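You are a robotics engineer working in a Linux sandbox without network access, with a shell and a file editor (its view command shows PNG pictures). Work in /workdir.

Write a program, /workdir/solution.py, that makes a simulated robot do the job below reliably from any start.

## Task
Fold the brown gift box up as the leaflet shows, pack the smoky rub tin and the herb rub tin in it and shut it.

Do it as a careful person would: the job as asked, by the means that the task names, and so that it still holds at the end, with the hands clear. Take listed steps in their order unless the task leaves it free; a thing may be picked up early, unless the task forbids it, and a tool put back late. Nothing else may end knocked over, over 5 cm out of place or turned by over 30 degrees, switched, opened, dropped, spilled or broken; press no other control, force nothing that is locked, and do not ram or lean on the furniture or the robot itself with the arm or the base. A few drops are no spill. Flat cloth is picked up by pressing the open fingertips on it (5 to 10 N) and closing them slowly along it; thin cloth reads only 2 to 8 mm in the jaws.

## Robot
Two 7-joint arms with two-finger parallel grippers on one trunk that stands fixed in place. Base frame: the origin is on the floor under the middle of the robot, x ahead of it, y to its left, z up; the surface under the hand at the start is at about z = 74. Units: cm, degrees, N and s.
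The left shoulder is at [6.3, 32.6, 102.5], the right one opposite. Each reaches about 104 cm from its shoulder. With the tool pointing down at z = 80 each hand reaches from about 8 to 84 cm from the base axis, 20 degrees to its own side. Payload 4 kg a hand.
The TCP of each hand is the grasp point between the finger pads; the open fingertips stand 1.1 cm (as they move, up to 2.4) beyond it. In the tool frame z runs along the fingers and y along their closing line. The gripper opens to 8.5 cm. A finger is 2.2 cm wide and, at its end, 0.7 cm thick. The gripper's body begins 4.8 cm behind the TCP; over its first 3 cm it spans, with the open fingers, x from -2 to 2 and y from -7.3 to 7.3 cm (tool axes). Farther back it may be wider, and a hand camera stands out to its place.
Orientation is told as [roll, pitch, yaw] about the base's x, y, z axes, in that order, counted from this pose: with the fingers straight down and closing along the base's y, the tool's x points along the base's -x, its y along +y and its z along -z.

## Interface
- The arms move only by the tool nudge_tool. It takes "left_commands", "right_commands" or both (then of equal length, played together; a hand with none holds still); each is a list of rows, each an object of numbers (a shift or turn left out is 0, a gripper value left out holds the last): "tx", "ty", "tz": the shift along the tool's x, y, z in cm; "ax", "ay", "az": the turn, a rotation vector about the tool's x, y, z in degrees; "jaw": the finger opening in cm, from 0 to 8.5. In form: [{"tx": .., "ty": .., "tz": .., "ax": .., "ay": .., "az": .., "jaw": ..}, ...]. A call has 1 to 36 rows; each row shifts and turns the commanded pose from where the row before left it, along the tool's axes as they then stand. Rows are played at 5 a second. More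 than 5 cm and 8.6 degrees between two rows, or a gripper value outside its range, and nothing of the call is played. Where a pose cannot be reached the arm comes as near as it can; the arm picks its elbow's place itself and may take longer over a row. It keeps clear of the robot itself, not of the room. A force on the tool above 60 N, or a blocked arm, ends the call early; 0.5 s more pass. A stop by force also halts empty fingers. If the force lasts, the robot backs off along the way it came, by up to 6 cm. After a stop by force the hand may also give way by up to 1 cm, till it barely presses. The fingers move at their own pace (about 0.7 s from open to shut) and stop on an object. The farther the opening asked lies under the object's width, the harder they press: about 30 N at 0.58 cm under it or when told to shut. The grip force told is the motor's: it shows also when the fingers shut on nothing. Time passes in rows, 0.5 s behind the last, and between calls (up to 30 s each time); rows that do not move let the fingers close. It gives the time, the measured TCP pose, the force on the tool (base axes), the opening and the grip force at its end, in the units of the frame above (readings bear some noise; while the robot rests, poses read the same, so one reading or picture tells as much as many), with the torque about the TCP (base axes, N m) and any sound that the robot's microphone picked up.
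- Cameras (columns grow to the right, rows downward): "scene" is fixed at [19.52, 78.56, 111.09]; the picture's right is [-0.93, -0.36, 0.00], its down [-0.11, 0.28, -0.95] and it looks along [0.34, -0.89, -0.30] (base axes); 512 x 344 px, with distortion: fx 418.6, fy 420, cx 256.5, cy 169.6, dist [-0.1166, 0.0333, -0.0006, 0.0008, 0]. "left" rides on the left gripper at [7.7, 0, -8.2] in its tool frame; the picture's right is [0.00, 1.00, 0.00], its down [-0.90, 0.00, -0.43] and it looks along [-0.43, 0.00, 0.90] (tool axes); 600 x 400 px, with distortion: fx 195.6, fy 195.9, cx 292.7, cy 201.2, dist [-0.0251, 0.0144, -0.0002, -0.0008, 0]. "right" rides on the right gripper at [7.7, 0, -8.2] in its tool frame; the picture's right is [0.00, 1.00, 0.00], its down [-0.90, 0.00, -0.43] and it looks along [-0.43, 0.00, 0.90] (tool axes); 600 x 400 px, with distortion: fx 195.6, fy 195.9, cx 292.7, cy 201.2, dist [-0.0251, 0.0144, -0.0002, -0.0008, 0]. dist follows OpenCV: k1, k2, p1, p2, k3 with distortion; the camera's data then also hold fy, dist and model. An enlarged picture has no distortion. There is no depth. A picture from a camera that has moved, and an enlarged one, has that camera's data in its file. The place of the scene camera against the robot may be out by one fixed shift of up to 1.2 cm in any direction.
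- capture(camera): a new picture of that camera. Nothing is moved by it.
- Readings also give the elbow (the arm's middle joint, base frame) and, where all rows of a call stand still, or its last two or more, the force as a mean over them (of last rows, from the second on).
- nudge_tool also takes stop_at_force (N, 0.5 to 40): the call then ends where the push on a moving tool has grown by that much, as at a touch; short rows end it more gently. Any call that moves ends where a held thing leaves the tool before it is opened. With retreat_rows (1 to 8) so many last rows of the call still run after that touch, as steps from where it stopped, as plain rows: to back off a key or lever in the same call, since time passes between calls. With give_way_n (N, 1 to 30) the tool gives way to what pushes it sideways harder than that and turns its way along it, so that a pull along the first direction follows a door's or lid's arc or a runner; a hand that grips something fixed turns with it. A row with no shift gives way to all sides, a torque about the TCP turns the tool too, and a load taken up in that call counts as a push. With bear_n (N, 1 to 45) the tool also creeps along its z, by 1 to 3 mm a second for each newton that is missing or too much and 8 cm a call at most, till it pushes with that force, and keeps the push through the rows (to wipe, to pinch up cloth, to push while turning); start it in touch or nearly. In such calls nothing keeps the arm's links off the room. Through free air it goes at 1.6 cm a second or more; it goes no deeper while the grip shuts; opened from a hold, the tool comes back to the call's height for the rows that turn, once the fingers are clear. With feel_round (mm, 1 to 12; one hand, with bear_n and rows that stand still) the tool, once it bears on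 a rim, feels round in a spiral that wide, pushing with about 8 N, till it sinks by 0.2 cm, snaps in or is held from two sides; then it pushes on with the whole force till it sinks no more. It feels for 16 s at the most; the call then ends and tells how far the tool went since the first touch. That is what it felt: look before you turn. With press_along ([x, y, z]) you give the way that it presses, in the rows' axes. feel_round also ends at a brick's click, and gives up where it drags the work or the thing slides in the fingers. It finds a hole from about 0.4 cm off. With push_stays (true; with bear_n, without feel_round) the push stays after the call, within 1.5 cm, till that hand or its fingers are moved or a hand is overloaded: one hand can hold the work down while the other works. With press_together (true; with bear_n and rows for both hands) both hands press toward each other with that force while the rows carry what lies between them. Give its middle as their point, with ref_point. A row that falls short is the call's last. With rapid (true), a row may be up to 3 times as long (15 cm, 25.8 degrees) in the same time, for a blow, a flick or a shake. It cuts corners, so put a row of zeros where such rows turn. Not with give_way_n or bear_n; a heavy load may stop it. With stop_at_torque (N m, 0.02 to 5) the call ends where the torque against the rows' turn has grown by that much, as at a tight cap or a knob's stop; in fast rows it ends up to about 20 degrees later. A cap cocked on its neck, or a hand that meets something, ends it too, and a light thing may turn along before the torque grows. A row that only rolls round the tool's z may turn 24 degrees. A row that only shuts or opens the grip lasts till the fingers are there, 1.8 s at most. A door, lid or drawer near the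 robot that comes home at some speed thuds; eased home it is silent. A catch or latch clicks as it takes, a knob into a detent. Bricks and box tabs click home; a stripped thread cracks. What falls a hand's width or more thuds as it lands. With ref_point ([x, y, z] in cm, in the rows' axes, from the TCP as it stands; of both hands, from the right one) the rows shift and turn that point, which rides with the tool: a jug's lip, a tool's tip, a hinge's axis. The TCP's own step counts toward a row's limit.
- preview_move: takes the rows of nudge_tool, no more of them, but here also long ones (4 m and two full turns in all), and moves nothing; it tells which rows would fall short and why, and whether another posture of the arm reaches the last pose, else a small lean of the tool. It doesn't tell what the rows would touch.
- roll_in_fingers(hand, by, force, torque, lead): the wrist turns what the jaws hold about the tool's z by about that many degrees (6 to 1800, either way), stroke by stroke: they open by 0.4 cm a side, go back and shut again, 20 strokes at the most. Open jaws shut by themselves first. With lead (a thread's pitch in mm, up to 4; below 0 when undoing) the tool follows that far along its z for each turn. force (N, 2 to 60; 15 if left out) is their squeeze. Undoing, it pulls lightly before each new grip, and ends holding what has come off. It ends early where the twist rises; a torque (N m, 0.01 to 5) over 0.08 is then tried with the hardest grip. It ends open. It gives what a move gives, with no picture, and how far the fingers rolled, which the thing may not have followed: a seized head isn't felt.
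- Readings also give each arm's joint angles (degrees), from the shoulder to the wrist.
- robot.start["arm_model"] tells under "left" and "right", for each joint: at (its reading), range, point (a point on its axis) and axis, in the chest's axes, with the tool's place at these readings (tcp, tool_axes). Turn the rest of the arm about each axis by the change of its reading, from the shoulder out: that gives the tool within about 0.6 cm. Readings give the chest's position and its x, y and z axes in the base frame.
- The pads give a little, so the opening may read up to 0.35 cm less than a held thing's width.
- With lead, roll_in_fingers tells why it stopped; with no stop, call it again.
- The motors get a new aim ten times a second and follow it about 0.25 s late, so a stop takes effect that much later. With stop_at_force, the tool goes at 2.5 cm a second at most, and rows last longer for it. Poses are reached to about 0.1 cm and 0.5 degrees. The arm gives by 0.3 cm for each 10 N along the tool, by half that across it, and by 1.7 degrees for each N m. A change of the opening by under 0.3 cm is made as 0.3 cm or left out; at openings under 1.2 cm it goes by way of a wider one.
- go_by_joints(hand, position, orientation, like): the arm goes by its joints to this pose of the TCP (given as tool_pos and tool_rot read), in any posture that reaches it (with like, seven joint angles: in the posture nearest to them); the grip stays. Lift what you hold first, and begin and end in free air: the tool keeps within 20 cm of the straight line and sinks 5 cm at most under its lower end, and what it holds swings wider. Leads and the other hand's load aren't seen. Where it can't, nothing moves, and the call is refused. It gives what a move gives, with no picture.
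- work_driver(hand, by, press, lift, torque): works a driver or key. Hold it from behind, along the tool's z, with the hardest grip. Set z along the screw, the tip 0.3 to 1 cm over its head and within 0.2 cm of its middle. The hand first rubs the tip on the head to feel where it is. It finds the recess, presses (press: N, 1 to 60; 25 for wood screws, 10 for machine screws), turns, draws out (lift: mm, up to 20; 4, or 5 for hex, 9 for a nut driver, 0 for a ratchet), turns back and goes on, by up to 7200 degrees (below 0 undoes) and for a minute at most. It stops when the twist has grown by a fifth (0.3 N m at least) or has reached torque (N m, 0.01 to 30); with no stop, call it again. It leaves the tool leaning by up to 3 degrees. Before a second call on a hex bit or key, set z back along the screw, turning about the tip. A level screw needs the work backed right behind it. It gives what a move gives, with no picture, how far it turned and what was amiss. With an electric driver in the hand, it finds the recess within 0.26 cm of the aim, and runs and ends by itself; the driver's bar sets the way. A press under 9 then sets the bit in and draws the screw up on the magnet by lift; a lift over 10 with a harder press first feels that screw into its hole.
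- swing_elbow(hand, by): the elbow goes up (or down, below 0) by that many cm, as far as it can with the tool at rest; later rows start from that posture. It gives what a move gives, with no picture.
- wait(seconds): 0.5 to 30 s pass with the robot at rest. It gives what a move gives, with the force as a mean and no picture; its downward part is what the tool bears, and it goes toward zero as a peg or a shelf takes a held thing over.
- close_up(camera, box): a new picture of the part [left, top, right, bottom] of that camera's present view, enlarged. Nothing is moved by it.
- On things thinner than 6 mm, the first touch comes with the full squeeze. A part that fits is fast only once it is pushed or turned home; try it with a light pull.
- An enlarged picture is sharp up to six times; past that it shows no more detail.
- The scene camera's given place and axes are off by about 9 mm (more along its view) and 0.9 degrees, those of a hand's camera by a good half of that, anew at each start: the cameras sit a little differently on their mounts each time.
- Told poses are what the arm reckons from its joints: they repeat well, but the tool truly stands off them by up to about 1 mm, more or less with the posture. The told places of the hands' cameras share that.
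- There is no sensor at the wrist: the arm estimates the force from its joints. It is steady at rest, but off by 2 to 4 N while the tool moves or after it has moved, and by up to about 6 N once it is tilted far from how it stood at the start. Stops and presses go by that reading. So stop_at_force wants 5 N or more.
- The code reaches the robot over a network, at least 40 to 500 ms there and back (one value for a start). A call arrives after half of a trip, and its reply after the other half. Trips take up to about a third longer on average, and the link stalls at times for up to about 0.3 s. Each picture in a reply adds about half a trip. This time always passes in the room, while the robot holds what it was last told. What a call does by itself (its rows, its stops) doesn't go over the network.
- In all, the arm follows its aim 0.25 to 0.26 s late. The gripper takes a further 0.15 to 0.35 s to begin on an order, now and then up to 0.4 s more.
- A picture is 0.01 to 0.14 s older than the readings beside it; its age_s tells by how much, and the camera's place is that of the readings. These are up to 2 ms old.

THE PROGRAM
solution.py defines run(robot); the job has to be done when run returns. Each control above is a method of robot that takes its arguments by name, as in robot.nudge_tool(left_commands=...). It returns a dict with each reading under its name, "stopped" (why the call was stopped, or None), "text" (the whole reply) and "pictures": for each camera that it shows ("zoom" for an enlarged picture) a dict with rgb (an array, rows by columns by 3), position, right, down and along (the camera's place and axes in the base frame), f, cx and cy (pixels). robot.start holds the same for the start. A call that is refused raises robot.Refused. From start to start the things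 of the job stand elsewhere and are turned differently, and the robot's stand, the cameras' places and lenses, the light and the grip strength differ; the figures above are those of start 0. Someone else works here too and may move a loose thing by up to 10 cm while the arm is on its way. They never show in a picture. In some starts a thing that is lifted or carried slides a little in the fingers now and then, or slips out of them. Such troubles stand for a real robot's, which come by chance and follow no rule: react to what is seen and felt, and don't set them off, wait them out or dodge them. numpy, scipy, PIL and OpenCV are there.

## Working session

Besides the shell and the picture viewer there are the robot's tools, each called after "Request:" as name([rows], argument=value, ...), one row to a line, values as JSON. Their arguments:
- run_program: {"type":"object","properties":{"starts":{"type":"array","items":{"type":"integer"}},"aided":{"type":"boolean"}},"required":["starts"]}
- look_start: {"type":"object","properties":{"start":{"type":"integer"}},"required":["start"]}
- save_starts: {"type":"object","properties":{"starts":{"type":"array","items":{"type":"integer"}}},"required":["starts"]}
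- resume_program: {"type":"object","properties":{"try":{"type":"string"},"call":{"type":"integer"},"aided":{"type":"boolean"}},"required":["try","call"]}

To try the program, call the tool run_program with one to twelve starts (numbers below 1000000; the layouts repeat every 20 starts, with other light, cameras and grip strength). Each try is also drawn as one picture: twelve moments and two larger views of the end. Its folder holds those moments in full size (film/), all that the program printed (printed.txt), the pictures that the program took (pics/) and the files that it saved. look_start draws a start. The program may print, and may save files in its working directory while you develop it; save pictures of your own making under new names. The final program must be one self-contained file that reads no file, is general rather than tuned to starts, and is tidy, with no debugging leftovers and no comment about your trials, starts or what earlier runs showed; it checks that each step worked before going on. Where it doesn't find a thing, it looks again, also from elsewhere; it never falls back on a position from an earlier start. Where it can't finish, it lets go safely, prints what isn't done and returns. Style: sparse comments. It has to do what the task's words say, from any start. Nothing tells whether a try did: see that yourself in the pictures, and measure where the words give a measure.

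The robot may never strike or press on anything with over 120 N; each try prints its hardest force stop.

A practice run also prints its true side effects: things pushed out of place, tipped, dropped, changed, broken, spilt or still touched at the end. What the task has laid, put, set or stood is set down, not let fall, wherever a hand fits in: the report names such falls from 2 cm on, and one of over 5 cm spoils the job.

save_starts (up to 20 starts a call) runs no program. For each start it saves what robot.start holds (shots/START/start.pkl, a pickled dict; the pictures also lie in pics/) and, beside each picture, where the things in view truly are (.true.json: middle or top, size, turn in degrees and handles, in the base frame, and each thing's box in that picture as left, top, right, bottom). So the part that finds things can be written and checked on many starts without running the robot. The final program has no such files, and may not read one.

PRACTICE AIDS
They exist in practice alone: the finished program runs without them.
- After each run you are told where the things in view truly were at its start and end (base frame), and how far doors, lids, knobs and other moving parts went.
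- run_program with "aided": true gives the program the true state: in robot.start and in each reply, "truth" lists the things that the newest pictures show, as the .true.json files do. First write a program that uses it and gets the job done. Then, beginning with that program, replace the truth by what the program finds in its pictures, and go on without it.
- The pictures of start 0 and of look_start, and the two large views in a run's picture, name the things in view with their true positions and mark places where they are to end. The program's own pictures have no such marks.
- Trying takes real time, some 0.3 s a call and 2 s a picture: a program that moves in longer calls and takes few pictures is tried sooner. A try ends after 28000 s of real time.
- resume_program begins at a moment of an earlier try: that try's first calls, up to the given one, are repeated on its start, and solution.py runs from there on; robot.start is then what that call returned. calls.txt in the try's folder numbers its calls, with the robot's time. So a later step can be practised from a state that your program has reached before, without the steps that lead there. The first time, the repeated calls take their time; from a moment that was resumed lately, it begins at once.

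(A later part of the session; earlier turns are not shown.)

```bash
cd /workdir; ls runs | tail -12; cat runs/036_start117/log.txt | cut -c1-200
```

```text
035_start112
035_start114
035_start115
035_start117
035_start119
035_start129
036_start104
036_start114
036_start115
036_start117
036_start119
036_start129
== survey 5 26s err 0.01 0.03 -0.2 
   errors [ 0.43 -0.    0.03 -0.04  0.07 -0.14] [ 0.69 -0.05 -1.48  0.   -0.54 -0.95]
   tin herb 5 [0.2 0.3] [ 39.4 -22.8  75.2]
   plan right -1 -60 1 [ 44  -4 348] [ 48  -2 270] [ 46 -21 315] right
   tin herb 5 [0.2 0.3] [ 39.4 -22.8  75.2]
   tin herb 5 [0.2 0.3] [ 39.4 -22.8  75.2]
taketin1 45s box(43.9,5.0,-0.1) -88 t0 L:F1,1,1 w8.03 R:F0,1,-1 w8.52 
taketin2 48s  L:w5.08 
settin1 54s  
settin2 56s  L:w8.03 
settin3 58s  
== look q0.70 0cpu 65s err -0.00 0.05 -0.2 
   tin smoky 2 None [59.1 32.1 75.2]
   tin smoky 2 None [59.1 32.1 75.2]
   tin herb 2 [0.1 0.3] [ 39.4 -22.8  75.2]
   tin smoky 2 None [59.1 32.1 75.2]
   tin smoky 2 None [59.1 32.1 75.2]
   tin herb 2 [0.1 0.3] [ 39.4 -22.8  75.2]
taketin1 115s  R:w8.00 
taketin2 117s  R:w5.08 
settin1 123s  
settin2 125s  R:w8.03 
settin3 127s  
== look q0.69 0cpu 137s err -0.00 0.04 -0.2 
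   tin smoky 2 None [59.1 32.1 75.2]
   tin smoky 2 None [59.1 32.1 75.2]
   tin herb 2 None [ 33.1 -19.1  75.2]
   tin herb 2 None [ 33.1 -19.1  75.2]
   tin herb 2 [-0.1  0.4] [ 33.1 -19.1  75.2]
liftfronwall1 199s  L:F-6,7,36 w0.00 e1.6 R:w4.04 
liftfronwall2 202s box(44.3,4.9,-0.1) -88 t0 L:F0,5,33 e1.6 R:F-16,-4,8 w4.32 e1.0 
liftfronwall3 206s FW=6 L:e1.6 R:F1,-1,3 w4.08 
liftfronwall4 210s FW=48 L:e1.6 R:F-13,-4,6 w4.24 e0.7 
liftfronwall5 212s FW=73 L:e1.6 R:F-5,0,3 w4.12 
liftfronwall6 215s FW=83 L:e1.6 R:F4,-1,3 w0.33 
liftfronwall7 217s  L:F1,1,0 
carr1 227s FW=70 box(44.3,-4.0,-0.1) -12 t0 R:F-3,0,4 
over1 233s  
drophand1 235s FW=65 R:F0,1,-2 w3.00 
drophand2 237s  
== look q0.66 0cpu 245s err 0.01 -0.09 0.1 
takehand1 260s  R:w4.00 
takehand2 262s FW=76 R:F-2,-2,5 w0.29 
clamlid1 268s FW=36 box(44.3,-4.1,5.6) -12 t8 L:w8.00 R:F-2,-1,-2 
clamlid2 271s  
clamlid3 273s BW=4 L=11 FW=29 box(44.2,-3.9,4.9) -12 t1 L:w0.33 
foldbackwall1 275s BW=13 L=24 FW=88 box(44.2,-4.3,0.6) -11 t7 L:F2,6,1 R:F-2,-5,3 
foldbackwall2 280s BW=70 L=18 FW=81 box(44.2,-4.2,0.0) -11 t1 
foldbackwall3 283s BW=126 L=-28 FW=60 TF=-3 L:F2,1,10 e0.6 
foldbackwall4 287s LBE=-25 RBE=-25 BW=149 L=-41 TF=-11 L:F-5,-9,46 w0.60 e3.3 
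foldbackwall5 292s LBE=-14 RBE=-14 BW=89 L=-19 FW=75 TF=0 box(44.1,-3.9,0.0) -12 t0 L:F3,1,1 w0.33 
foldbackwall6 294s BW=86 L:w3.00 R:F-1,0,2 
foldbackwall7 296s BW=79 L=-17 R:F-4,-2,7 
drophand1 298s FW=65 R:F0,-2,-1 w3.00 
drophand2 300s  
== look q0.58 1cpu 310s err 0.09 0.01 0.6 
   tin smoky 2 None [59.1 32.1 75.2]
   tin herb 2 [0.2 0.3] [ 33.1 -19.1  75.2]
takehand1 325s  R:w4.00 
takehand2 328s BW=76 FW=76 box(44.2,-4.2,0.0) -11 t0 R:w0.29 
carr1 333s BW=74 FW=70 box(48.1,-2.0,0.0) -90 t0 
drophand1 335s FW=65 R:w3.00 
drophand2 337s  
== look q0.52 0cpu 344s err 0.06 0.08 -0.0 L=-27/-18 BAD
takehand1 359s  R:w4.00 
takehand2 361s FW=75 R:w0.29 
holddown1 363s L=-19 FW=90 box(48.4,-1.9,0.0) -90 t0 R:F-2,-1,8 
foldear1 372s LBE=144 BW=70 L:w0.00 
foldear2 375s LBE=74 
foldear3 384s LFE=169 
foldear4 386s LFE=87 
drophand1 389s FW=65 R:F-1,-2,-1 w3.00 
drophand2 391s  
== look q0.44 4cpu 404s err -0.06 0.15 -0.1 
takehand1 423s  L:w4.00 
takehand2 425s FW=76 box(48.1,-2.0,0.0) -90 t0 L:w0.29 
holddown1 427s FW=90 L:F-1,3,8 
foldear1 441s RBE=155 L=-22 box(48.4,-1.9,0.0) -90 t0 R:w0.00 
foldear2 443s RBE=80 BW=67 
foldear3 452s RFE=156 
foldear4 455s RFE=80 
drophand1 458s FW=65 box(48.1,-2.0,-0.1) -90 t0 L:F1,2,-1 w3.00 
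drophand2 460s  
== look q0.44 4cpu 482s err -0.03 0.11 -0.2 
takehand1 501s  L:w4.00 
takehand2 503s FW=76 L:w0.29 
holddown1 505s FW=90 L:F-3,3,13 
raisside1 510s LOW=8 FW=80 box(48.0,-1.8,1.6) -91 t10 L:F-1,1,0 
raisside2 512s  
raisside3 514s RIW=6 RWT=7 ROW=12 LOW=1 FW=90 box(47.9,-2.1,0.0) -91 t0 L:F-4,5,15 
raisside4 517s RIW=1 RWT=1 RBE=90 ROW=90 RFE=91 R:F-1,-8,-2 
raisside5 521s RWT=3 ROW=88 
rollinnewall1 525s RIW=26 RWT=65 RBE=99 ROW=90 R:F-1,-4,4 w4.80 
rollinnewall2 529s RIW=98 RWT=50 RBE=89 ROW=88 R:w3.31 
lockinnewall1 531s RIW=107 RWT=46 R:w2.96 
lockinnewall2 534s RIW=115 box(48.1,-2.6,0.4) -91 t3 L:e0.7 R:F1,3,-10 w2.31 
lockinnewall3 537s RIW=118 RWT=51 box(48.1,-2.5,-0.1) -90 t0 L:F1,-4,10 R:F-9,-3,28 w1.68 e1.2 
lockinnewall4 539s RWT=53 R:F-7,-7,34 e1.5 
lockinnewall5 540s RIW=124 ROW=90 R:w1.12 e1.4 
lockinnewall6 544s RIW=112 RWT=40 R:F-2,4,0 w3.20 
  STOP stopped in row 4 (right hand): the held thing left the tool; the commanded pose is now the
lockinnewall7 548s RIW=72 RWT=33 RBE=80 ROW=52 RFE=86 box(48.1,-2.6,0.3) -90 t2 L:F-2,1,10 R:F0,-1,1 w2.89 
drophand1 550s RFE=80 FW=68 box(48.6,-2.3,0.0) -91 t0 L:F0,2,0 w3.00 
drophand2 552s FW=65 
== look q0.51 3cpu 572s err 0.01 -0.01 0.0 RIW=-4/72 RWT=59/33 ROW=64/51 BAD
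takehand1 590s  L:w4.00 
takehand2 592s FW=75 L:w0.29 
holddown1 594s ROW=50 RFE=86 FW=90 L:F0,1,8 
raisside1 598s LOW=9 box(48.7,-1.9,1.8) -92 t11 L:F-1,3,1 R:w0.00 
raisside2 600s  
raisside3 602s LOW=1 box(48.7,-2.3,0.0) -92 t0 L:F0,3,7 
raisside4 605s RIW=58 RBE=92 ROW=90 RFE=90 
raisside5 609s RBE=80 ROW=51 RFE=86 
rollinnewall1 614s RIW=74 RWT=41 RBE=119 ROW=68 BW=70 R:w5.20 
rollinnewall2 618s RIW=116 RWT=17 RBE=157 ROW=84 RFE=89 R:F2,9,22 w4.24 e1.5 
lockinnewall1 619s  L:F2,-2,8 R:e1.6 
lockinnewall2 623s RIW=107 RWT=25 RBE=155 BW=65 box(48.4,-3.6,0.0) -94 t0 L:F2,-18,4 e1.2 R:F-2,17,-1 w2.16 e1.5 
lockinnewall3 626s RIW=111 RWT=23 L:e1.2 R:F-10,12,48 e2.9 
  STOP stopped in row 2 (right hand): the held thing left the tool; the commanded pose is now the
lockinnewall4 630s RIW=96 RWT=69 RBE=159 ROW=89 box(48.4,-3.1,0.0) -93 t0 L:e0.8 R:F-1,17,35 w0.20 e2.6 
lockinnewall5 631s RIW=79 RWT=86 L:e0.8 R:F0,17,44 e3.0 
lockinnewall6 636s RIW=90 RWT=79 RBE=156 box(48.2,-3.9,0.0) -94 t0 L:F3,-24,1 e1.6 R:F-3,23,8 w2.60 e2.0 
lockinnewall7 638s RIW=72 RWT=45 RBE=92 ROW=51 RFE=86 box(48.6,-2.3,-0.1) -92 t0 L:F0,2,4 R:F-1,-1,-1 w3.00 
drophand1 640s RFE=80 FW=68 box(48.9,-2.3,0.1) -92 t1 L:w3.00 
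drophand2 642s FW=65 
== look q0.60 2cpu 660s err 0.00 0.04 -0.3 RWT=36/45 BAD
takehand1 677s  L:w4.00 
takehand2 679s FW=76 L:w0.29 
holddown1 681s RFE=86 FW=90 
raisside1 686s LOW=10 box(49.0,-1.8,1.8) -93 t11 R:w0.00 
raisside2 688s  L:F0,2,-1 
raisside3 690s LOW=1 box(49.1,-2.1,0.0) -93 t0 L:F-1,4,10 
raisside4 693s RIW=58 RWT=47 ROW=90 RFE=90 R:F-2,-6,-3 
raisside5 697s ROW=52 RFE=86 R:F-1,-1,-3 
rollinnewall1 701s RIW=60 RWT=57 RBE=135 ROW=66 BW=71 R:F0,-3,6 w5.32 
rollinnewall2 704s RIW=117 RWT=9 RBE=154 ROW=81 RFE=90 BW=68 R:F-4,7,25 w3.68 e2.1 
lockinnewall1 706s RIW=120 ROW=83 R:F0,13,26 w3.24 e2.3 
lockinnewall2 710s RIW=110 RWT=20 box(48.8,-3.5,0.0) -95 t0 L:F2,-18,5 e1.3 R:F-2,20,0 w2.20 e1.6 
lockinnewall3 712s RIW=113 RBE=156 L:e1.3 R:F-6,12,46 e2.9 
  STOP stopped in row 2 (right hand): the held thing left the tool; the commanded pose is now the
lockinnewall4 717s RIW=99 RWT=63 RBE=160 ROW=88 box(48.8,-3.1,0.0) -94 t0 L:F0,-13,4 e1.0 R:F1,19,35 w0.29 e2.8 
lockinnewall5 718s RIW=71 RWT=91 RBE=163 L:e1.0 R:F1,21,41 e3.0 
lockinnewall6 726s RIW=96 RWT=76 RBE=154 box(48.6,-3.9,0.0) -95 t0 L:F0,-25,-1 e1.7 R:F0,22,8 w2.60 e1.9 
lockinnewall7 728s RIW=72 RWT=46 RBE=95 ROW=51 RFE=86 BW=65 box(49.1,-2.3,0.0) -93 t0 L:F1,-1,6 R:F0,-1,0 w2.96 
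drophand1 730s RIW=70 RFE=80 FW=69 L:F0,0,-1 w3.00 
drophand2 732s FW=65 box(49.4,-2.1,-0.1) -94 t0 
== look q0.61 2cpu 753s err -0.06 -0.01 -0.3 RWT=37/46 BAD
takehand1 770s L=-21 L:w4.00 
takehand2 772s BW=67 FW=76 L:w0.29 
holddown1 774s RFE=86 FW=90 L:F0,0,10 
raisside1 778s LOW=9 box(49.3,-1.8,1.8) -94 t11 L:F-1,2,1 R:w0.00 
raisside2 780s  
raisside3 782s LOW=1 box(49.5,-2.1,0.0) -94 t0 L:F-1,2,9 
raisside4 785s RIW=58 RWT=49 ROW=90 RFE=90 
raisside5 789s ROW=51 RFE=86 
rollinnewall1 794s RWT=60 RBE=139 ROW=67 BW=72 R:w5.16 
rollinnewall2 797s RIW=118 RWT=9 RBE=155 ROW=82 RFE=89 BW=68 R:F-1,8,24 w3.68 e2.0 
lockinnewall1 798s RIW=122 ROW=84 R:F0,14,23 w3.28 e2.1 
lockinnewall2 802s RIW=108 RWT=23 box(49.1,-3.5,0.0) -96 t0 L:F3,-18,6 e1.2 R:F-1,18,-1 w2.20 e1.6 
lockinnewall3 805s RIW=112 RWT=21 L:e1.2 R:F-8,13,46 e3.0 
  STOP stopped in row 2 (right hand): the held thing left the tool; the commanded pose is now the
lockinnewall4 809s RIW=96 RWT=64 RBE=161 ROW=88 BW=66 box(49.2,-3.1,0.0) -95 t0 L:e1.0 R:F-2,22,32 w0.16 e2.8 
lockinnewall5 810s RIW=92 RWT=68 L:e1.0 R:F-1,21,42 e3.3 
lockinnewall6 814s RIW=104 RWT=71 RBE=146 box(49.1,-3.6,0.0) -96 t0 L:e1.4 R:F0,23,9 w2.60 e2.0 
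lockinnewall7 816s RIW=72 RWT=38 RBE=95 ROW=52 RFE=86 box(49.5,-2.5,0.1) -94 t1 L:F0,0,6 R:F1,-1,0 w3.00 
drophand1 818s RFE=80 FW=68 L:F0,1,0 w3.00 
drophand2 820s FW=65 box(49.8,-2.2,-0.1) -96 t0 
== look q0.61 1cpu 838s err 0.03 -0.00 -0.3 
PRINT Not done, from locking the right side wall on: it did not work in several tries
END RIW=72 LBE=73 RWT=37 RBE=95 ROW=51 RFE=80 LFE=86 BW=66 L=-20 FW=65 box(49.8,-2.2,-0.1) -96 t0
```

```bash
cd /workdir; for n in 104 115; do echo "--- $n"; grep -n -A12 "^takehand1" runs/036_start$n/log.txt | head -22 | cut -c1-170; done; ls -d runs/03[0-4]*; echo; cat runs/031*/log.txt | head -40 | cut -c1-200
```

```text
--- 104
32:takehand1 159s  R:w4.01 
33-takehand2 160s FW=76 R:w0.29 
34-clamlid1 166s FW=37 box(44.4,-4.2,5.8) -12 t9 L:w8.07 
35-clamlid2 169s  
36-clamlid3 170s L=11 TF=2 BW=4 FW=29 box(44.4,-4.0,4.9) -12 t1 L:w0.32 
37-foldbackwall1 173s L=25 TF=0 BW=13 FW=88 box(44.4,-4.4,0.6) -12 t7 L:F-2,7,-1 R:F-1,-6,1 
38-foldbackwall2 177s L=18 TF=-2 BW=72 FW=81 box(44.4,-4.2,0.0) -11 t0 
39-foldbackwall3 180s L=-29 BW=127 FW=60 L:F-3,0,12 
40-foldbackwall4 184s L=-41 TF=-9 LBE=-24 BW=149 RBE=-24 L:F-8,-7,45 w0.65 e2.7 R:F2,0,-1 
41-foldbackwall5 189s L=-18 TF=3 LBE=-11 BW=86 FW=77 RBE=-11 box(44.3,-4.0,0.2) -12 t2 L:F-1,0,0 w0.32 
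42-foldbackwall6 190s FW=75 box(44.3,-4.0,-0.1) -12 t0 L:w3.00 
43-foldbackwall7 192s BW=77 
44-drophand1 194s FW=65 R:w3.00 
--
47:takehand1 218s  R:w4.01 
48-takehand2 220s BW=74 FW=76 R:w0.29 
49-clamlid1 226s FW=41 box(44.2,-4.4,6.0) -11 t13 L:w8.00 
50-clamlid2 228s  
51-clamlid3 230s  L:w0.00 
52-PRINT Trying again: the card is not in the left hand
53-letgo1 231s L=-20 BW=68 FW=50 RBE=-9 box(44.6,-5.2,1.2) -15 t13 R:w2.28 
54-letgo2 232s LBE=-8 box(44.6,-5.4,-0.1) -15 t0 
--- 115
18:takehand1 98s  L:w4.00 
19-takehand2 100s FW=76 L:F0,1,-1 w0.29 
20-clamlid1 106s FW=36 box(44.4,4.2,5.6) -169 t9 L:F-2,-5,-1 R:w8.00 
21-clamlid2 108s  
22-clamlid3 109s FW=30 BW=4 L=10 TF=2 box(44.4,4.0,5.0) -169 t2 R:w0.32 
23-foldbackwall1 111s FW=88 BW=14 L=25 TF=-0 box(44.4,4.3,0.6) -169 t7 L:F-1,6,0 R:F-3,-7,3 
24-foldbackwall2 116s FW=81 BW=72 L=17 box(44.3,4.1,0.0) -169 t1 
25-foldbackwall3 118s FW=60 BW=125 L=-26 TF=-4 R:F0,-2,12 e0.8 
26-foldbackwall4 122s RBE=-24 BW=149 L=-40 TF=-12 LBE=-24 L:F1,-1,0 R:F-9,6,48 w0.58 e3.4 
27-foldbackwall5 127s FW=75 RBE=-12 BW=90 L=-20 TF=0 LBE=-12 L:F-4,-1,-1 R:F-1,0,2 w0.32 
28-foldbackwall6 128s BW=86 R:w3.01 
29-foldbackwall7 130s BW=77 L=-17 
30-drophand1 132s FW=65 L:w3.01 
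--
33:takehand1 155s  L:w4.00 
34-takehand2 156s FW=76 BW=74 L:w0.29 
35-clamlid1 162s FW=41 BW=70 box(44.3,4.4,5.9) -169 t13 R:w8.00 
36-clamlid2 164s  
37-clamlid3 166s  R:w0.00 
38-PRINT Trying again: the card is not in the right hand
39-letgo1 167s FW=50 BW=65 L=-20 LBE=-9 box(44.4,5.4,1.2) -167 t13 L:w2.27 
40-letgo2 169s box(44.4,5.6,0.0) -167 t0 
runs/030_start17
runs/031_start17
runs/032_start17
runs/033_start17
runs/034_start17

run1 108s FW=60 TF=-3 L=-24 BW=123 box(44.2,4.1,-0.1) -169 t0 L:F-4,10,19 w0.32 R:F3,-2,4 w0.36 
run2 110s TF=-8 L=-37 BW=143 LBE=-11 RBE=-11 R:F3,2,24 w0.52 e1.4 
run3 111s L=-41 BW=146 LBE=-20 RBE=-20 R:e1.6 
    0.5 [ 2.67 -1.91 11.05] [ 1.3  2.9 26.2] 146.5
run4 112s L=-44 BW=150 LBE=-28 RBE=-28 R:F1,4,30 e1.9 
    1.0 [ 2.69 -2.02 10.83] [ 1.   3.7 29.5] 149.5
run5 114s L=-47 BW=152 LBE=-37 RBE=-37 R:e2.2 
    1.5 [ 2.67 -2.19 10.59] [-1.1  4.1 33. ] 152.4
run6 115s L=-53 BW=158 LBE=-55 RBE=-55 R:F0,4,35 e2.3 
    2.0 [ 2.68 -2.26 10.14] [-0.2  4.3 34.8] 157.8
run7 116s L=-60 BW=163 LBE=-77 RBE=-77 R:e2.3 
    2.5 [ 2.67 -2.19  9.67] [-2.2  4.9 36.4] 163.4
run8 120s FW=74 TF=1 L=-14 BW=101 LBE=-39 RBE=-40 box(44.1,3.5,-0.1) -168 t0 L:F-6,3,16 R:F3,3,3 w0.32 
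run9 122s L=-20 R:w3.00 e0.7 
run10 124s L=-24 BW=91 
wait 128s  R:e0.7 
wait 132s  R:e0.7 
wait 135s  R:e0.7 
FW=74 L=-24 BW=89 LBE=-39 RBE=-40 box(44.3,3.6,-0.1) -169 t0
```

```bash
cd /workdir; cat dev/sim.py
```

```text
"""Own rough MuJoCo model of the blank and two floating hands, with the robot's API."""
import math, pickle, copy, numpy as np, mujoco, cv2
from scipy.spatial.transform import Rotation as Rot
from PIL import Image
from ik import ARM
R0=np.diag([-1.,1,-1]); H=('left','right')
def f(*a): return ' '.join(f'{x:.6g}' for b in a for x in np.ravel(b))
def panels():
    P={'floor':(None,None,None,[])}
    def rect(x0,x1,y0,y1): return [(x0,y0),(x1,y0),(x1,y1),(x0,y1)]
    P['floor'][3].append(rect(-7.33,7.33,-5.15,5.15))
    P['front wall']=('floor',(0,-5.15),(-1,0,0),[rect(-8,-1,-10.65,-5.15),rect(1,8,-10.65,-5.15),rect(-1,1,-9.7,-5.15)])
    P['back wall']=('floor',(0,5.15),(1,0,0),[rect(-8,8,5.15,10.65)])
    P['lid']=('back wall',(0,10.65),(1,0,0),[rect(-7.2,7.2,10.65,20.6)])
    t=[(6.65,20.6),(6.65,23.2),(6.3,24.4),(5.6,25.1),(4.5,25.4)]
    P['tuck flap']=('lid',(0,20.6),(1,0,0),[t+[(-x,y) for x,y in t]])
    ear=[(8,5.45),(12.25,5.45),(12.65,5.85),(12.65,8.9),(10.15,10.3),(8,10.45)]
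    wing=[(7.2,10.95),(7.9,11.05),(8.65,11.4),(9.4,12),(10.2,12.85),(11,13.95),(11.7,15.15),(11.7,18.45),(7.2,20)]
    for s,n in((1,'right'),(-1,'left')):
        m=lambda p,k=1:[(s*x,k*y) for x,y in p]; ax=(0,-s,0)
        P['floor'][3].extend([m(rect(7.33,8.32,1.1,5.15)),m(rect(7.33,8.32,-5.15,-1.1)),m(rect(7.9,8.32,-1.1,1.1))])
        P[n+' outer wall']=('floor',(s*8.32,0),ax,[m(rect(8.32,13.83,-5.3,5.3))])
        P[n+' wall top']=(n+' outer wall',(s*13.83,0),ax,[m(rect(13.83,14.52,-4.93,4.93))])
        P[n+' inner wall']=(n+' wall top',(s*14.52,0),ax,[m([(14.52,-4.9),(19.75,-4.65),(19.75,4.65),(14.52,4.9)]),m(rect(19.75,20.03,-1,1))])
        P[n+' front ear']=('front wall',(s*8,-8),ax,[m(ear,-1)])
        P[n+' back ear']=('back wall',(s*8,8),ax,[m(ear)])
        P[n+' lid wing']=('lid',(s*7.2,15),ax,[m(wing)])
    return P
CREASE={'front wall':16,'back wall':16,'lid':14.4,'tuck flap':13.3,'outer wall':10.3,'wall top':9.86,'inner wall':9.8,'front ear':5,'back ear':5,'lid wing':9}
def build(o):
    P=panels(); meshes=[]
    def body(n):
        par,piv,ax,polys=P[n]; s=f'<body name="{n}">'
        s+='<freejoint name="box"/>' if par is None else f'<joint name="{n}" pos="{f(piv[0]/100,piv[1]/100,0)}" axis="{f(ax)}" range="-1.6 3.0" armature="2e-5" damping="0.002" stiffness="0.1"/>'
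        for i,p in enumerate(polys):
            k=f'{n}{i}'; meshes.append(f'<mesh name="{k}" vertex="{f([[x/100,y/100,z] for x,y in p for z in(-.0015,.0015)])}"/>')
            s+=f'<geom name="{k}" type="mesh" mesh="{k}" density="170" friction="{o["card"]}" rgba=".72 .58 .38 1" contype="1" conaffinity="7"/>'
        return s+''.join(body(c) for c in P if P[c][0]==n)+'</body>'
    box=body('floor')
    def prism(name,pts,hx,extra=''):
        meshes.append(f'<mesh name="{name}" vertex="{f([[x,y/100,z/100] for y,z in pts for x in(-hx/100,hx/100)])}"/>')
        return f'<geom name="{name}" type="mesh" mesh="{name}" class="hand" {extra}/>'
    def link(name,a,b,r,hx): return prism(name,[(c[0]+r*math.cos(t),c[1]+r*math.sin(t)) for c in(a,b) for t in np.arange(8)*math.pi/4+.39],hx)
    hands='';eq='';act=''
    for h,ct in zip(H,(2,4)):
        s=f'<body name="{h}" gravcomp="1" childclass="{h}"><freejoint name="{h}"/><inertial pos="0 0 0" mass="2" diaginertia=".01 .01 .01"/>'
        z0=-13.84
        g=lambda n,t,pos,size,x='':f'<geom name="{h}_{n}" type="{t}" pos="{f(np.array(pos)/100)}" size="{f(np.array(size)/100)}" {x}/>'
        s+=g('base','cylinder',(0,0,z0+2.8),(3.75,3.2))+g('palm','box',(0,0,z0+6.6),(1.9,3.0,.8))+g('wrist','cylinder',(0,0,-24),(4.4,10),'rgba=".8 .8 .8 1"')
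        s+=g('cam','box',(7.9,0,-9.5),(1.6,1.6,1.5))+g('mount','box',(5,0,-11),(2.5,1,.6))+g('box2','box',(-5.2,0,-10),(1.4,1.8,2))+g('vis','box',(6,0,-16),(1.6,4.5,1.5),'rgba=".8 .8 .8 1"')
        soft=f'solimp="0.95 0.99 0.001" solref="{o["flex"]} 1"'; lim=soft.replace('solimp','solimplimit').replace('solref','solreflimit')
        I=lambda m,p:f'<inertial mass="{m}" pos="{f(np.array(p)/100)}" diaginertia="3e-6 3e-6 1e-6"/>'
        for k,q in(('a','1 0 0 0'),('b','0 0 0 1')):
            n=h+k; J=lambda j,x:f'<joint name="{n}{j}" axis="1 0 0" {x}/>'
            s+=f'<body quat="{q}" gravcomp="1"><body pos="{f(0,.0306,(z0+5.49)/100)}" gravcomp="1">'+J('d',f'range="0 .83" armature=".005" damping=".1" {lim}')+I(.009,(0,1.8,.1))+link(n+'_driver',(0,0),(3.15,-.37),.6,.5)
            s+=f'<body name="{n}c" pos="0 .0315 -.0037" gravcomp="1">'+J('c',f'range="-1.57 0" armature=".001" stiffness="{o["curl"]/2}" springref="2" damping=".01" {lim}')+I(.014,(0,.3,2.3))+link(n+'_coupler',(0,0),(.61,4.72),.6,1.3)+'</body></body>'
            s+=f'<body pos="{f(0,.0132,(z0+6.09)/100)}" gravcomp="1">'+J('s','range="-.2967 .83" armature=".001" stiffness=".05" springref="2.62" damping=".00125"')+I(.022,(0,1.8,2.1))+link(n+'_spring',(0,0),(3.7,4.4),.6,1.9)
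            s+=f'<body name="{n}f" pos="0 .037 .044" gravcomp="1">'+J('f',f'range="-.8727 .8727" armature=".001" {lim}')+I(.016,(0,.6,1))+prism(n+'_follower',[(-.5,-.3),(1.6,-1.2),(2.3,-.75),(2.2,-.2),(.55,3.4),(.3,3.75),(0,3.75)],.7)
            s+=f'<geom name="{n}_pad" type="box" pos="0 -.0035 .0351" size=".011 .004 .009375" friction="{o["pad"]}" priority="2" rgba=".35 .35 .35 1"/><geom name="{n}_pad2" type="box" pos="0 -.0035 .01635" size=".011 .004 .009375" friction="{o["pad"]-.1}" priority="2" rgba=".35 .35 .35 1"/><site name="{n}" pos="0 -.0075 .0257"/></body></body></body>'
            eq+=f'<connect body1="{n}f" body2="{n}c" anchor="0 .018 -.0065" {soft}/>'
        eq+=f'<joint joint1="{h}ad" joint2="{h}bd" {soft}/>'; hands+=s.replace(' class="hand"','')+'</body>'
    tins=''.join(f'<body name="{n}" pos="{f(np.array(p)/100,.752)}"><freejoint name="{n}"/><geom name="{n}" type="cylinder" size=".0255 .012" mass=".04" friction=".4" rgba="{c} 1" contype="1" conaffinity="7"/></body>' for n,p,c in zip(('smoky rub tin','herb rub tin'),o['tins'],('.9 .4 .2','.4 .8 .3')))
    return f'''<mujoco><compiler angle="radian" boundmass="1e-4" boundinertia="1e-8"/><option timestep="0.001" integrator="implicitfast" cone="elliptic" impratio="10"><flag multiccd="enable"/></option>
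<default><geom solref="0.004 1" solimp=".95 .99 .001"/>{"".join(f'<default class="{h}"><geom contype="{c}" conaffinity="{7-c}" rgba="{r}" friction=".5" density="1000"/></default>' for h,c,r in zip(H,(2,4),(".25 .3 .5 1",".5 .25 .25 1")))}</default>
<asset>{"".join(meshes)}</asset><worldbody><geom name="table" type="plane" pos="0 0 .74" size="2 2 .1" friction="{o["table"]}" rgba=".85 .8 .7 1" contype="1" conaffinity="7"/>{box}{tins}{hands}</worldbody><equality>{eq}</equality></mujoco>''',P
def jaw_of(q): return 2*(1.32+3.7*math.cos(q)-4.4*math.sin(q)-.75)
QS=np.linspace(-.05,.95,200); JS=np.array([jaw_of(q) for q in QS])
class Refused(Exception): pass
class Sim:
    Refused=Refused
    def __init__(s,box=(42,0,-90),**kw):
        s.o=o=dict(flex=.02,curl=.5,card=.5,pad=.7,table=.6,tins=((60,40),(60,-40)),tau=.0072,grip=30,elastic=26); o.update(kw)
        xml,s.P=build(o); s.m=m=mujoco.MjModel.from_xml_string(xml); s.d=d=mujoco.MjData(m)
        q=Rot.from_euler('z',box[2],degrees=True).as_quat()
        d.joint('box').qpos=[box[0]/100,box[1]/100,.7415,q[3],*q[:3]]
        s.names=[n for n in s.P if n!='floor']; s.qa=np.array([m.joint(n).qposadr[0] for n in s.names]); s.ja=np.array([m.joint(n).id for n in s.names])
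        s.ty=np.array([CREASE[n.replace('left ','').replace('right ','')]*o['tau'] for n in s.names]); s.el=math.radians(o['elastic'])
        m.jnt_stiffness[s.ja]=s.ty/s.el
        s.S=dict(rest=np.zeros(len(s.names)),latch={},cmd={},aim={},jaw={},jawaim={},jawpos={},F={},hits={},span={n:[0,0] for n in s.names})
        for h,y in zip(H,(28,-28)):
            s.S['q'+h]=ARM[h].solve(ARM[h].at,np.array([42.,y,105.]),R0,40)[0]; s.put(h,np.array([42.,y,105.]),R0); s.S['jaw'][h]=s.S['jawaim'][h]=s.S['jawpos'][h]=8.5; s.S['F'][h]=np.zeros(3)
        st=pickle.load(open('/workdir/shots/17/start.pkl','rb')); s.model=st['arm_model']
        s.snaps=[]; s.gn=[m.geom(i).name for i in range(m.ngeom)]
        mujoco.mj_forward(m,d); s.start=s.reply(); s.start['arm_model']=s.model
    def set(s,**k):
        for n,v in k.items():
            i=[abbr(x) if ' ' in x else 'L' for x in s.names].index(n); s.S['rest'][i]=s.d.qpos[s.qa[i]]=math.radians(v); s.S['most'][i]=0
        s.run(.5)
    def save(s): return (s.d.qpos.copy(),s.d.qvel.copy(),s.d.time,copy.deepcopy(s.S))
    def load(s,k): s.d.qpos[:],s.d.qvel[:],s.d.time,s.S=k[0],k[1],k[2],copy.deepcopy(k[3]); s.creases(); mujoco.mj_forward(s.m,s.d); s.start=s.reply(); s.start['arm_model']=s.model
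    def put(s,h,p,R):
        q=Rot.from_matrix(R).as_quat(); s.d.joint(h).qpos=[*(p/100),q[3],*q[:3]]; s.S['cmd'][h]=s.S['aim'][h]=(p.copy(),R.copy())
    def pose(s,n): b=s.d.body(n); return b.xpos*100,b.xmat.reshape(3,3).copy()
    def creases(s):
        th=s.d.qpos[s.qa]; r=s.S['rest']; deg=np.degrees(th)
        g=lambda d:np.radians(np.interp(d,[13,134,150,163,175],[0,67,77,83,86],left=0))
        up=np.where(deg>13,g(deg),np.minimum(0,th-math.radians(45))); dn=np.where(deg<-13,-g(-deg),np.maximum(0,th+math.radians(30)))
        r[:]=np.minimum(np.maximum(r,up),dn)
        M=s.S.setdefault('most',np.zeros(len(r))); M[:]=np.maximum(M,np.maximum(np.abs(th),np.abs(r)*1.75+.23)); el=np.maximum(.23,M-g(np.degrees(M)))
        s.m.jnt_stiffness[s.ja]=s.ty/el; s.m.qpos_spring[s.qa]=r
    def run(s,T,targets=None):
        m,d,S=s.m,s.d,s.S; n=max(1,round(T/.005)); fr={h:S['cmd'][h] for h in H}; j0=dict(S['jaw'])
        tg={h:(targets or {}).get(h,(*fr[h],j0[h])) for h in H}
        rv={h:Rot.from_matrix(fr[h][1].T@tg[h][1]).as_rotvec() for h in H}
        e=np.zeros(3); qq=np.zeros(4); qa=np.zeros(4)
        for i in range(n):
            u=(i+1)/n
            for h in H:
                c=S['aim'][h]; p=fr[h][0]+(tg[h][0]-fr[h][0])*u; R=fr[h][1]@cv2.Rodrigues(rv[h]*u)[0]; k=.005/.12
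                p=c[0]+(p-c[0])*k; R=c[1]@cv2.Rodrigues(cv2.Rodrigues(c[1].T@R)[0]*k)[0]; S['aim'][h]=(p,R)
                J=d.joint(h); Rm=d.body(h).xmat.reshape(3,3); err=p/100-J.qpos[:3]
                F=Rm@(np.array([3000,3000,2300])*(Rm.T@err)); S['F'][h]=-F
                tq=34*cv2.Rodrigues(R@Rm.T)[0].ravel()
                d.body(h).xfrc_applied=[*(F-150*J.qvel[:3]),*(tq-1.0*(Rm@J.qvel[3:]))]
                Q=S.setdefault('jq'+h,[]); Q.append(tg[h][2]); want=Q.pop(0) if len(Q)>50 else Q[0]
                S['jawaim'][h]+=(want-S['jawaim'][h])*.005/.08; S['jawpos'][h]+=np.clip(S['jawaim'][h]-S['jawpos'][h],-.06,.06)
                A,B=d.joint(h+'ad'),d.joint(h+'bd'); q=(A.qpos[0]+B.qpos[0])/2; w=jaw_of(q); arm=(3.7*math.sin(q)+4.4*math.cos(q))/100
                S['jawpos'][h]=max(S['jawpos'][h],w-1.0); want=S['jawpos'][h]-(.6 if S['jawpos'][h]<.05 else 0)
                g=np.clip((w-want)*90,-s.o['grip'],s.o['grip']); S['F'][h+'g']=g
                if w<-.2: g=min(g,(w+.3)*200)
                A.qfrc_applied=B.qfrc_applied=g*arm
            s.creases()
            for side,sg in(('left',-1),('right',1)):
                b=d.body(side+' inner wall'); fl=d.body('floor'); Rf=fl.xmat.reshape(3,3)
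                pw=b.xpos+b.xmat.reshape(3,3)@[sg*.2003,0,0]; t=Rf.T@(pw-fl.xpos)*100
                if side not in S['latch'] and abs(abs(t[0])-7.62)<.2 and t[2]<.06: S['latch'][side]=1; S['sound']='click'
                if side in S['latch']:
                    if t[2]>.3: del S['latch'][side]; S['sound']='unlatched'; b.xfrc_applied=0; fl.xfrc_applied=0
                    F=Rf@np.array([0,0,-min(8,max(0,t[2]+.02)*80)]); S['latch'][side]=(F,pw)
                    if t[2]>.3: del S['latch'][side]
            d.body('floor').xfrc_applied=0
            for side,(F,pw) in S['latch'].items():
                b=d.body(side+' inner wall'); b.xfrc_applied=[*F,*np.cross(pw-b.xipos,F)]; fl.xfrc_applied-=np.r_[F,np.cross(pw-fl.xipos,F)]
            mujoco.mj_step(m,d,5)
            if i%10==9: s.note()
        for h in H: S['cmd'][h]=tg[h][:2]; S['jaw'][h]=tg[h][2]
    def note(s):
        fo=np.zeros(6); d=s.d
        for n,a in zip(s.names,np.degrees(d.qpos[s.qa])): sp=s.S['span'][n]; sp[0]=min(sp[0],a); sp[1]=max(sp[1],a)
        for i,(a,b) in enumerate(d.contact.geom):
            a,b=s.gn[a],s.gn[b]
            if '_' in b and '_' not in a: a,b=b,a
            if '_' in a:
                mujoco.mj_contactForce(s.m,d,i,fo)
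                k=a[0].upper()+a.split('_')[1]+':'+(b if '_' in b else abbr(b)); s.S['hits'][k]=max(s.S['hits'].get(k,0),fo[0])
    def hits(s):
        t=' '.join(f'{k}={v:.0f}' for k,v in s.S['hits'].items() if v>.15 and not (k[1:4]=='pad' and k.endswith(':FW') and v<30)); s.S['hits']={}; return t
    def reply(s,stopped=None):
        r={'t':round(s.d.time,1),'stopped':stopped,'text':'','pictures':{},'chest position':[0,0,102.47],'chest axes':np.eye(3).tolist()}
        for h in H:
            p,R=s.pose(h); r[h+'_tool_pos']=np.round(p,2).tolist(); r[h+'_tool_rot']=np.round(Rot.from_matrix(R@R0).as_euler('xyz',degrees=True),1).tolist()
            r[h+'_ft_force']=np.round(s.S['F'][h],1).tolist(); r[h+'_grip_width']=round(float(np.linalg.norm(s.d.site(h+'a').xpos-s.d.site(h+'b').xpos))*100,2); r[h+'_grasp_force']=round(abs(s.S['F'].get(h+'g',0)),1); r[h+'_moment']=[0,0,0]
            r[h+'_joint angles']=np.round(s.S['q'+h],1).tolist()
        if 'sound' in s.S: r['heard']=s.S.pop('sound')
        T=[]
        for n,k in(('brown gift box','floor'),('smoky rub tin',)*2,('herb rub tin',)*2):
            p,R=s.pose(k); T.append(dict(name=n,centre=np.round(p,2).tolist(),yaw=round(math.degrees(math.atan2(R[1,0],R[0,0])),1),tilt=round(math.degrees(math.acos(min(1,R[2,2]))))))
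        r['truth']=T+[dict(name='brown gift box '+n,now=math.degrees(s.d.qpos[a])) for n,a in zip(s.names,s.qa)]
        return r
    def nudge_tool(s,left_commands=None,right_commands=None,stop_at_force=None,**kw):
        C={h:c for h,c in zip(H,(left_commands,right_commands)) if c}; n=len(next(iter(C.values()))); assert 1<=n<=36
        F0={h:s.S['F'][h].copy() for h in C}; stop=None
        for i in range(n):
            tg={}; T=.2
            for h,c in C.items():
                r=c[i]; p,R=s.S['cmd'][h]; t=np.array([r.get(k,0) for k in('tx','ty','tz')]); a=np.array([r.get(k,0) for k in('ax','ay','az')])
                if np.linalg.norm(t)>5 or (np.linalg.norm(a)>8.6 and (abs(a[0])+abs(a[1])>1e-3 or abs(a[2])>24)) or not 0<=r.get('jaw',0)<=8.5: raise Refused(str(r))
                tg[h]=(p+R@t,R@Rot.from_rotvec(a,degrees=True).as_matrix(),r.get('jaw',s.S['jaw'][h]))
                if stop_at_force: T=max(T,np.linalg.norm(t)/2.5)
                if not t.any() and not a.any(): T=max(T,min(1.8,abs(tg[h][2]-s.S['jaw'][h])/12+.45*(tg[h][2]!=s.S['jaw'][h])))
            for h in C: s.track(h,*tg[h][:2])
            k=max(1,round(T/.1)) if stop_at_force else 1; fr=dict(s.S['cmd'])
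            for j in range(1,k+1):
                s.run(T/k,{h:(fr[h][0]+(g[0]-fr[h][0])*j/k,g[1],g[2]) for h,g in tg.items()})
                if any(np.linalg.norm(s.S['F'][h])>60 or stop_at_force and np.linalg.norm(s.S['F'][h]-F0[h])>stop_at_force+2 for h in C): stop=f'force in row {i+1}'; break
            if stop:
                for h in H: s.S['cmd'][h]=s.pose(h)
                break
        s.run(.5); return s.reply(stop)
    def track(s,h,p,R):
        q,e,P=ARM[h].solve(s.S['q'+h],p,R); s.S['q'+h]=q; W=s.S['hits']; k=h[0].upper()
        if e>.3: W[k+'-UNREACH']=max(W.get(k+'-UNREACH',0),e)
        for j in range(7):
            if q[j]<ARM[h].rng[j,0]+3 or q[j]>ARM[h].rng[j,1]-3: W[f'{k}-LIMIT{j+1}']=abs(q[j])
        for j in (4,5,6):
            c=np.hypot(P[j][0],P[j][1])
            if c<24: W[k+'-TRUNK']=min(W.get(k+'-TRUNK',99),c)
    def wait(s,seconds): s.run(seconds); return s.reply()
    def capture(s,camera): return s.reply()
    def go_by_joints(s,hand,position,orientation,like=None):
        s.put(hand,np.array(position,float),Rot.from_euler('xyz',orientation,degrees=True).as_matrix()@R0)
        s.S['q'+hand]=ARM[hand].solve(s.S['q'+hand] if like is None else like,*s.S['cmd'][hand],60)[0]
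        s.run(1); return s.reply()
    def render(s,az,el,at=(0,0,4),half=17,W=390,Hh=300):
        p,R=s.pose('floor'); R=Rot.from_euler('z',math.atan2(R[1,0],R[0,0])).as_matrix(); c=(p+R@np.array(at,float))/100
        a,e=math.radians(az),math.radians(el); fw=-R@np.array([math.sin(a)*math.cos(e),-math.cos(a)*math.cos(e),math.sin(e)]); rt=R@np.array([math.cos(a),math.sin(a),0]); dn=np.cross(fw,rt)
        m,d=s.m,s.d; zb=np.full((Hh,W),1e9); im=np.full((Hh,W,3),235,np.uint8); ids=np.full((Hh,W),-1); k=W/2/(half/100); B=np.array([rt,dn,fw])
        if not hasattr(s,'hulls'):
            from scipy.spatial import ConvexHull
            s.hulls={}
            for g in range(1,m.ngeom):
                t,z=m.geom_type[g],m.geom_size[g]
                if t==7: i=m.geom_dataid[g]; V=m.mesh_vert[m.mesh_vertadr[i]:][:m.mesh_vertnum[i]].astype(float)
                elif t==6: V=np.array([[x,y,w] for x in(-1,1) for y in(-1,1) for w in(-1,1)])*z
                else: V=np.array([[z[0]*math.cos(u),z[0]*math.sin(u),w*z[1]] for u in np.arange(14)*math.pi/7 for w in(-1,1)])
                hl=ConvexHull(V); s.hulls[g]=(V,hl.simplices,hl.equations[:,:3])
        y0=int(Hh/2+k*((np.array([c[0],c[1],.74])-c)@dn))
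        if el<3: im[y0:]=205
        for g,(V,F,N) in s.hulls.items():
            Rg=d.geom_xmat[g].reshape(3,3); Q=(V@Rg.T+d.geom_xpos[g]-c)@B.T*k+[W/2,Hh/2,0]; Nn=N@Rg.T@B.T
            for tri,n in zip(F,Nn):
                if n[2]>-1e-3: continue
                q=Q[tri]; x0,y0=np.maximum(np.floor(q.min(0)[:2]).astype(int),0); x1,y1=np.minimum(np.ceil(q.max(0)[:2]).astype(int)+1,(W,Hh))
                if x1<=x0 or y1<=y0: continue
                mk=np.zeros((y1-y0,x1-x0),np.uint8); cv2.fillConvexPoly(mk,np.round((q[:,:2]-[x0,y0])*16).astype(np.int32),1,8,4)
                z=np.clip(q[0,2]-(n[0]*(np.arange(x0,x1)-q[0,0])[None]+n[1]*(np.arange(y0,y1)-q[0,1])[:,None])/n[2],q[:,2].min(),q[:,2].max())
                w=(mk>0)&(z<zb[y0:y1,x0:x1]); zb[y0:y1,x0:x1][w]=z[w]; ids[y0:y1,x0:x1][w]=m.geom_bodyid[g]
                im[y0:y1,x0:x1][w]=np.clip(m.geom_rgba[g,:3]*255*(.62+.55*(n@[-.35,-.5,-.79])),0,255)
        ed=(ids!=np.roll(ids,1,0))|(ids!=np.roll(ids,1,1)); im[ed]=im[ed]//3
        return im
    def snap(s,tag,views=((25,25),),**kw):
        for v in views:
            im=s.render(*v,**kw); cv2.putText(im,str(tag),(4,14),0,.5,(200,0,0),1); s.snaps.append(im)
    def sheet(s,cols=4):
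        I=list(s.snaps)
        if not I: return
        while len(I)%cols: I.append(I[0]*0+255)
        Image.fromarray(np.vstack([np.hstack(I[i:i+cols]) for i in range(0,len(I),cols)])).save('/workdir/tmp/a.png')
def abbr(n): return ''.join(w[0] for w in n.split()).upper() if ' ' in n else n.rstrip('0123456789')
```

```bash
cd /workdir; cat runs/036_start119/log.txt | cut -c1-220 | head -50; ls runs/036_start119; head -c 1500 runs/036_start119/calls.txt; echo; tail -30 runs/036_start119/calls.txt | cut -c1-250
```

```text
== survey 6 46s err -0.05 -0.02 -0.5 
   errors [ 0.12 -0.33  0.4   0.03  0.22 -0.35] [-0.19  0.4  -0.13  0.11  0.03 -0.19]
   tin smoky 6 [0.3 0.2] [29.  22.1 75.2]
   plan right -1 -45 1 [ 44  -4 348] [ 48  -2 270] [ 46 -21 315] right
   tin smoky 6 [0.3 0.2] [29.  22.1 75.2]
   tin smoky 6 [0.3 0.2] [29.  22.1 75.2]
taketin1 64s box(40.8,-17.5,-0.1) -56 t0 L:F0,1,3 w8.04 R:F-2,0,1 w8.52 
taketin2 66s  L:w5.07 
settin1 72s  
settin2 73s  L:w8.04 
settin3 75s  
== look q0.70 0cpu 82s err -0.03 -0.03 -0.5 
   tin smoky 2 None [61.2 21.8 75.2]
   tin smoky 2 None [61.2 21.8 75.2]
PRINT Trying again: it found no way there; nothing moved
== look q0.70 0cpu 86s err -0.03 -0.04 -0.5 
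   plan right -1 -45 1 [ 44  -4 348] [ 48  -2 270] [ 46 -21 315] right
   tin smoky 2 None [61.2 21.8 75.2]
   tin smoky 2 None [61.2 21.8 75.2]
PRINT Trying again: it found no way there; nothing moved
== look q0.70 0cpu 92s err -0.03 -0.04 -0.5 
   plan right -1 -45 1 [ 44  -4 348] [ 48  -2 270] [ 46 -21 315] right
   tin smoky 2 None [61.2 21.8 75.2]
   tin smoky 2 None [61.2 21.8 75.2]
PRINT Trying again: it found no way there; nothing moved
== look q0.70 0cpu 98s err -0.03 -0.04 -0.5 
   plan right -1 -45 1 [ 44  -4 348] [ 48  -2 270] [ 46 -21 315] right
   tin smoky 2 None [61.2 21.8 75.2]
   tin smoky 2 None [61.2 21.8 75.2]
PRINT Trying again: it found no way there; nothing moved
== look q0.70 0cpu 103s err -0.03 -0.03 -0.5 
PRINT Not done, from folding the front wall on: it did not work in several tries
END box(40.8,-17.5,-0.1) -56 t0
aims.txt
calls.txt
film
film.png
log.txt
pics
printed.txt
rec.pk
solution.py
1 10.7 s go_by_joints
2 11.7 s nudge_tool
3 24.1 s go_by_joints
4 25.1 s nudge_tool
5 25.2 s capture
6 25.4 s capture
7 34.9 s go_by_joints
8 35.9 s nudge_tool
9 45.5 s go_by_joints
10 46.5 s nudge_tool
11 46.7 s capture
12 46.9 s capture
13 57.7 s nudge_tool
14 60.3 s nudge_tool
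15 61.3 s nudge_tool
16 61.4 s capture
17 62.7 s nudge_tool
18 62.8 s capture
19 64.3 s nudge_tool
20 66.2 s nudge_tool
21 67.0 s nudge_tool
22 70.2 s nudge_tool
23 71.8 s nudge_tool
24 73.2 s nudge_tool
25 75.0 s nudge_tool
26 77.1 s nudge_tool
27 80.5 s nudge_tool
28 82.5 s nudge_tool
29 82.6 s capture
30 82.7 s capture
31 84.7 s nudge_tool
32 86.1 s nudge_tool
33 86.2 s capture
34 86.3 s capture
35 90.3 s nudge_tool
36 91.7 s nudge_tool
37 91.8 s capture
38 92.0 s capture
39 96.1 s nudge_tool
40 97.5 s nudge_tool
41 97.6 s capture
42 97.7 s capture
43 101.8 s nudge_tool
44 103.2 s nudge_tool
45 103.5 s capture
46 103.6 s capture

17 62.7 s nudge_tool
18 62.8 s capture
19 64.3 s nudge_tool
20 66.2 s nudge_tool
21 67.0 s nudge_tool
22 70.2 s nudge_tool
23 71.8 s nudge_tool
24 73.2 s nudge_tool
25 75.0 s nudge_tool
26 77.1 s nudge_tool
27 80.5 s nudge_tool
28 82.5 s nudge_tool
29 82.6 s capture
30 82.7 s capture
31 84.7 s nudge_tool
32 86.1 s nudge_tool
33 86.2 s capture
34 86.3 s capture
35 90.3 s nudge_tool
36 91.7 s nudge_tool
37 91.8 s capture
38 92.0 s capture
39 96.1 s nudge_tool
40 97.5 s nudge_tool
41 97.6 s capture
42 97.7 s capture
43 101.8 s nudge_tool
44 103.2 s nudge_tool
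45 103.5 s capture
46 103.6 s capture
```

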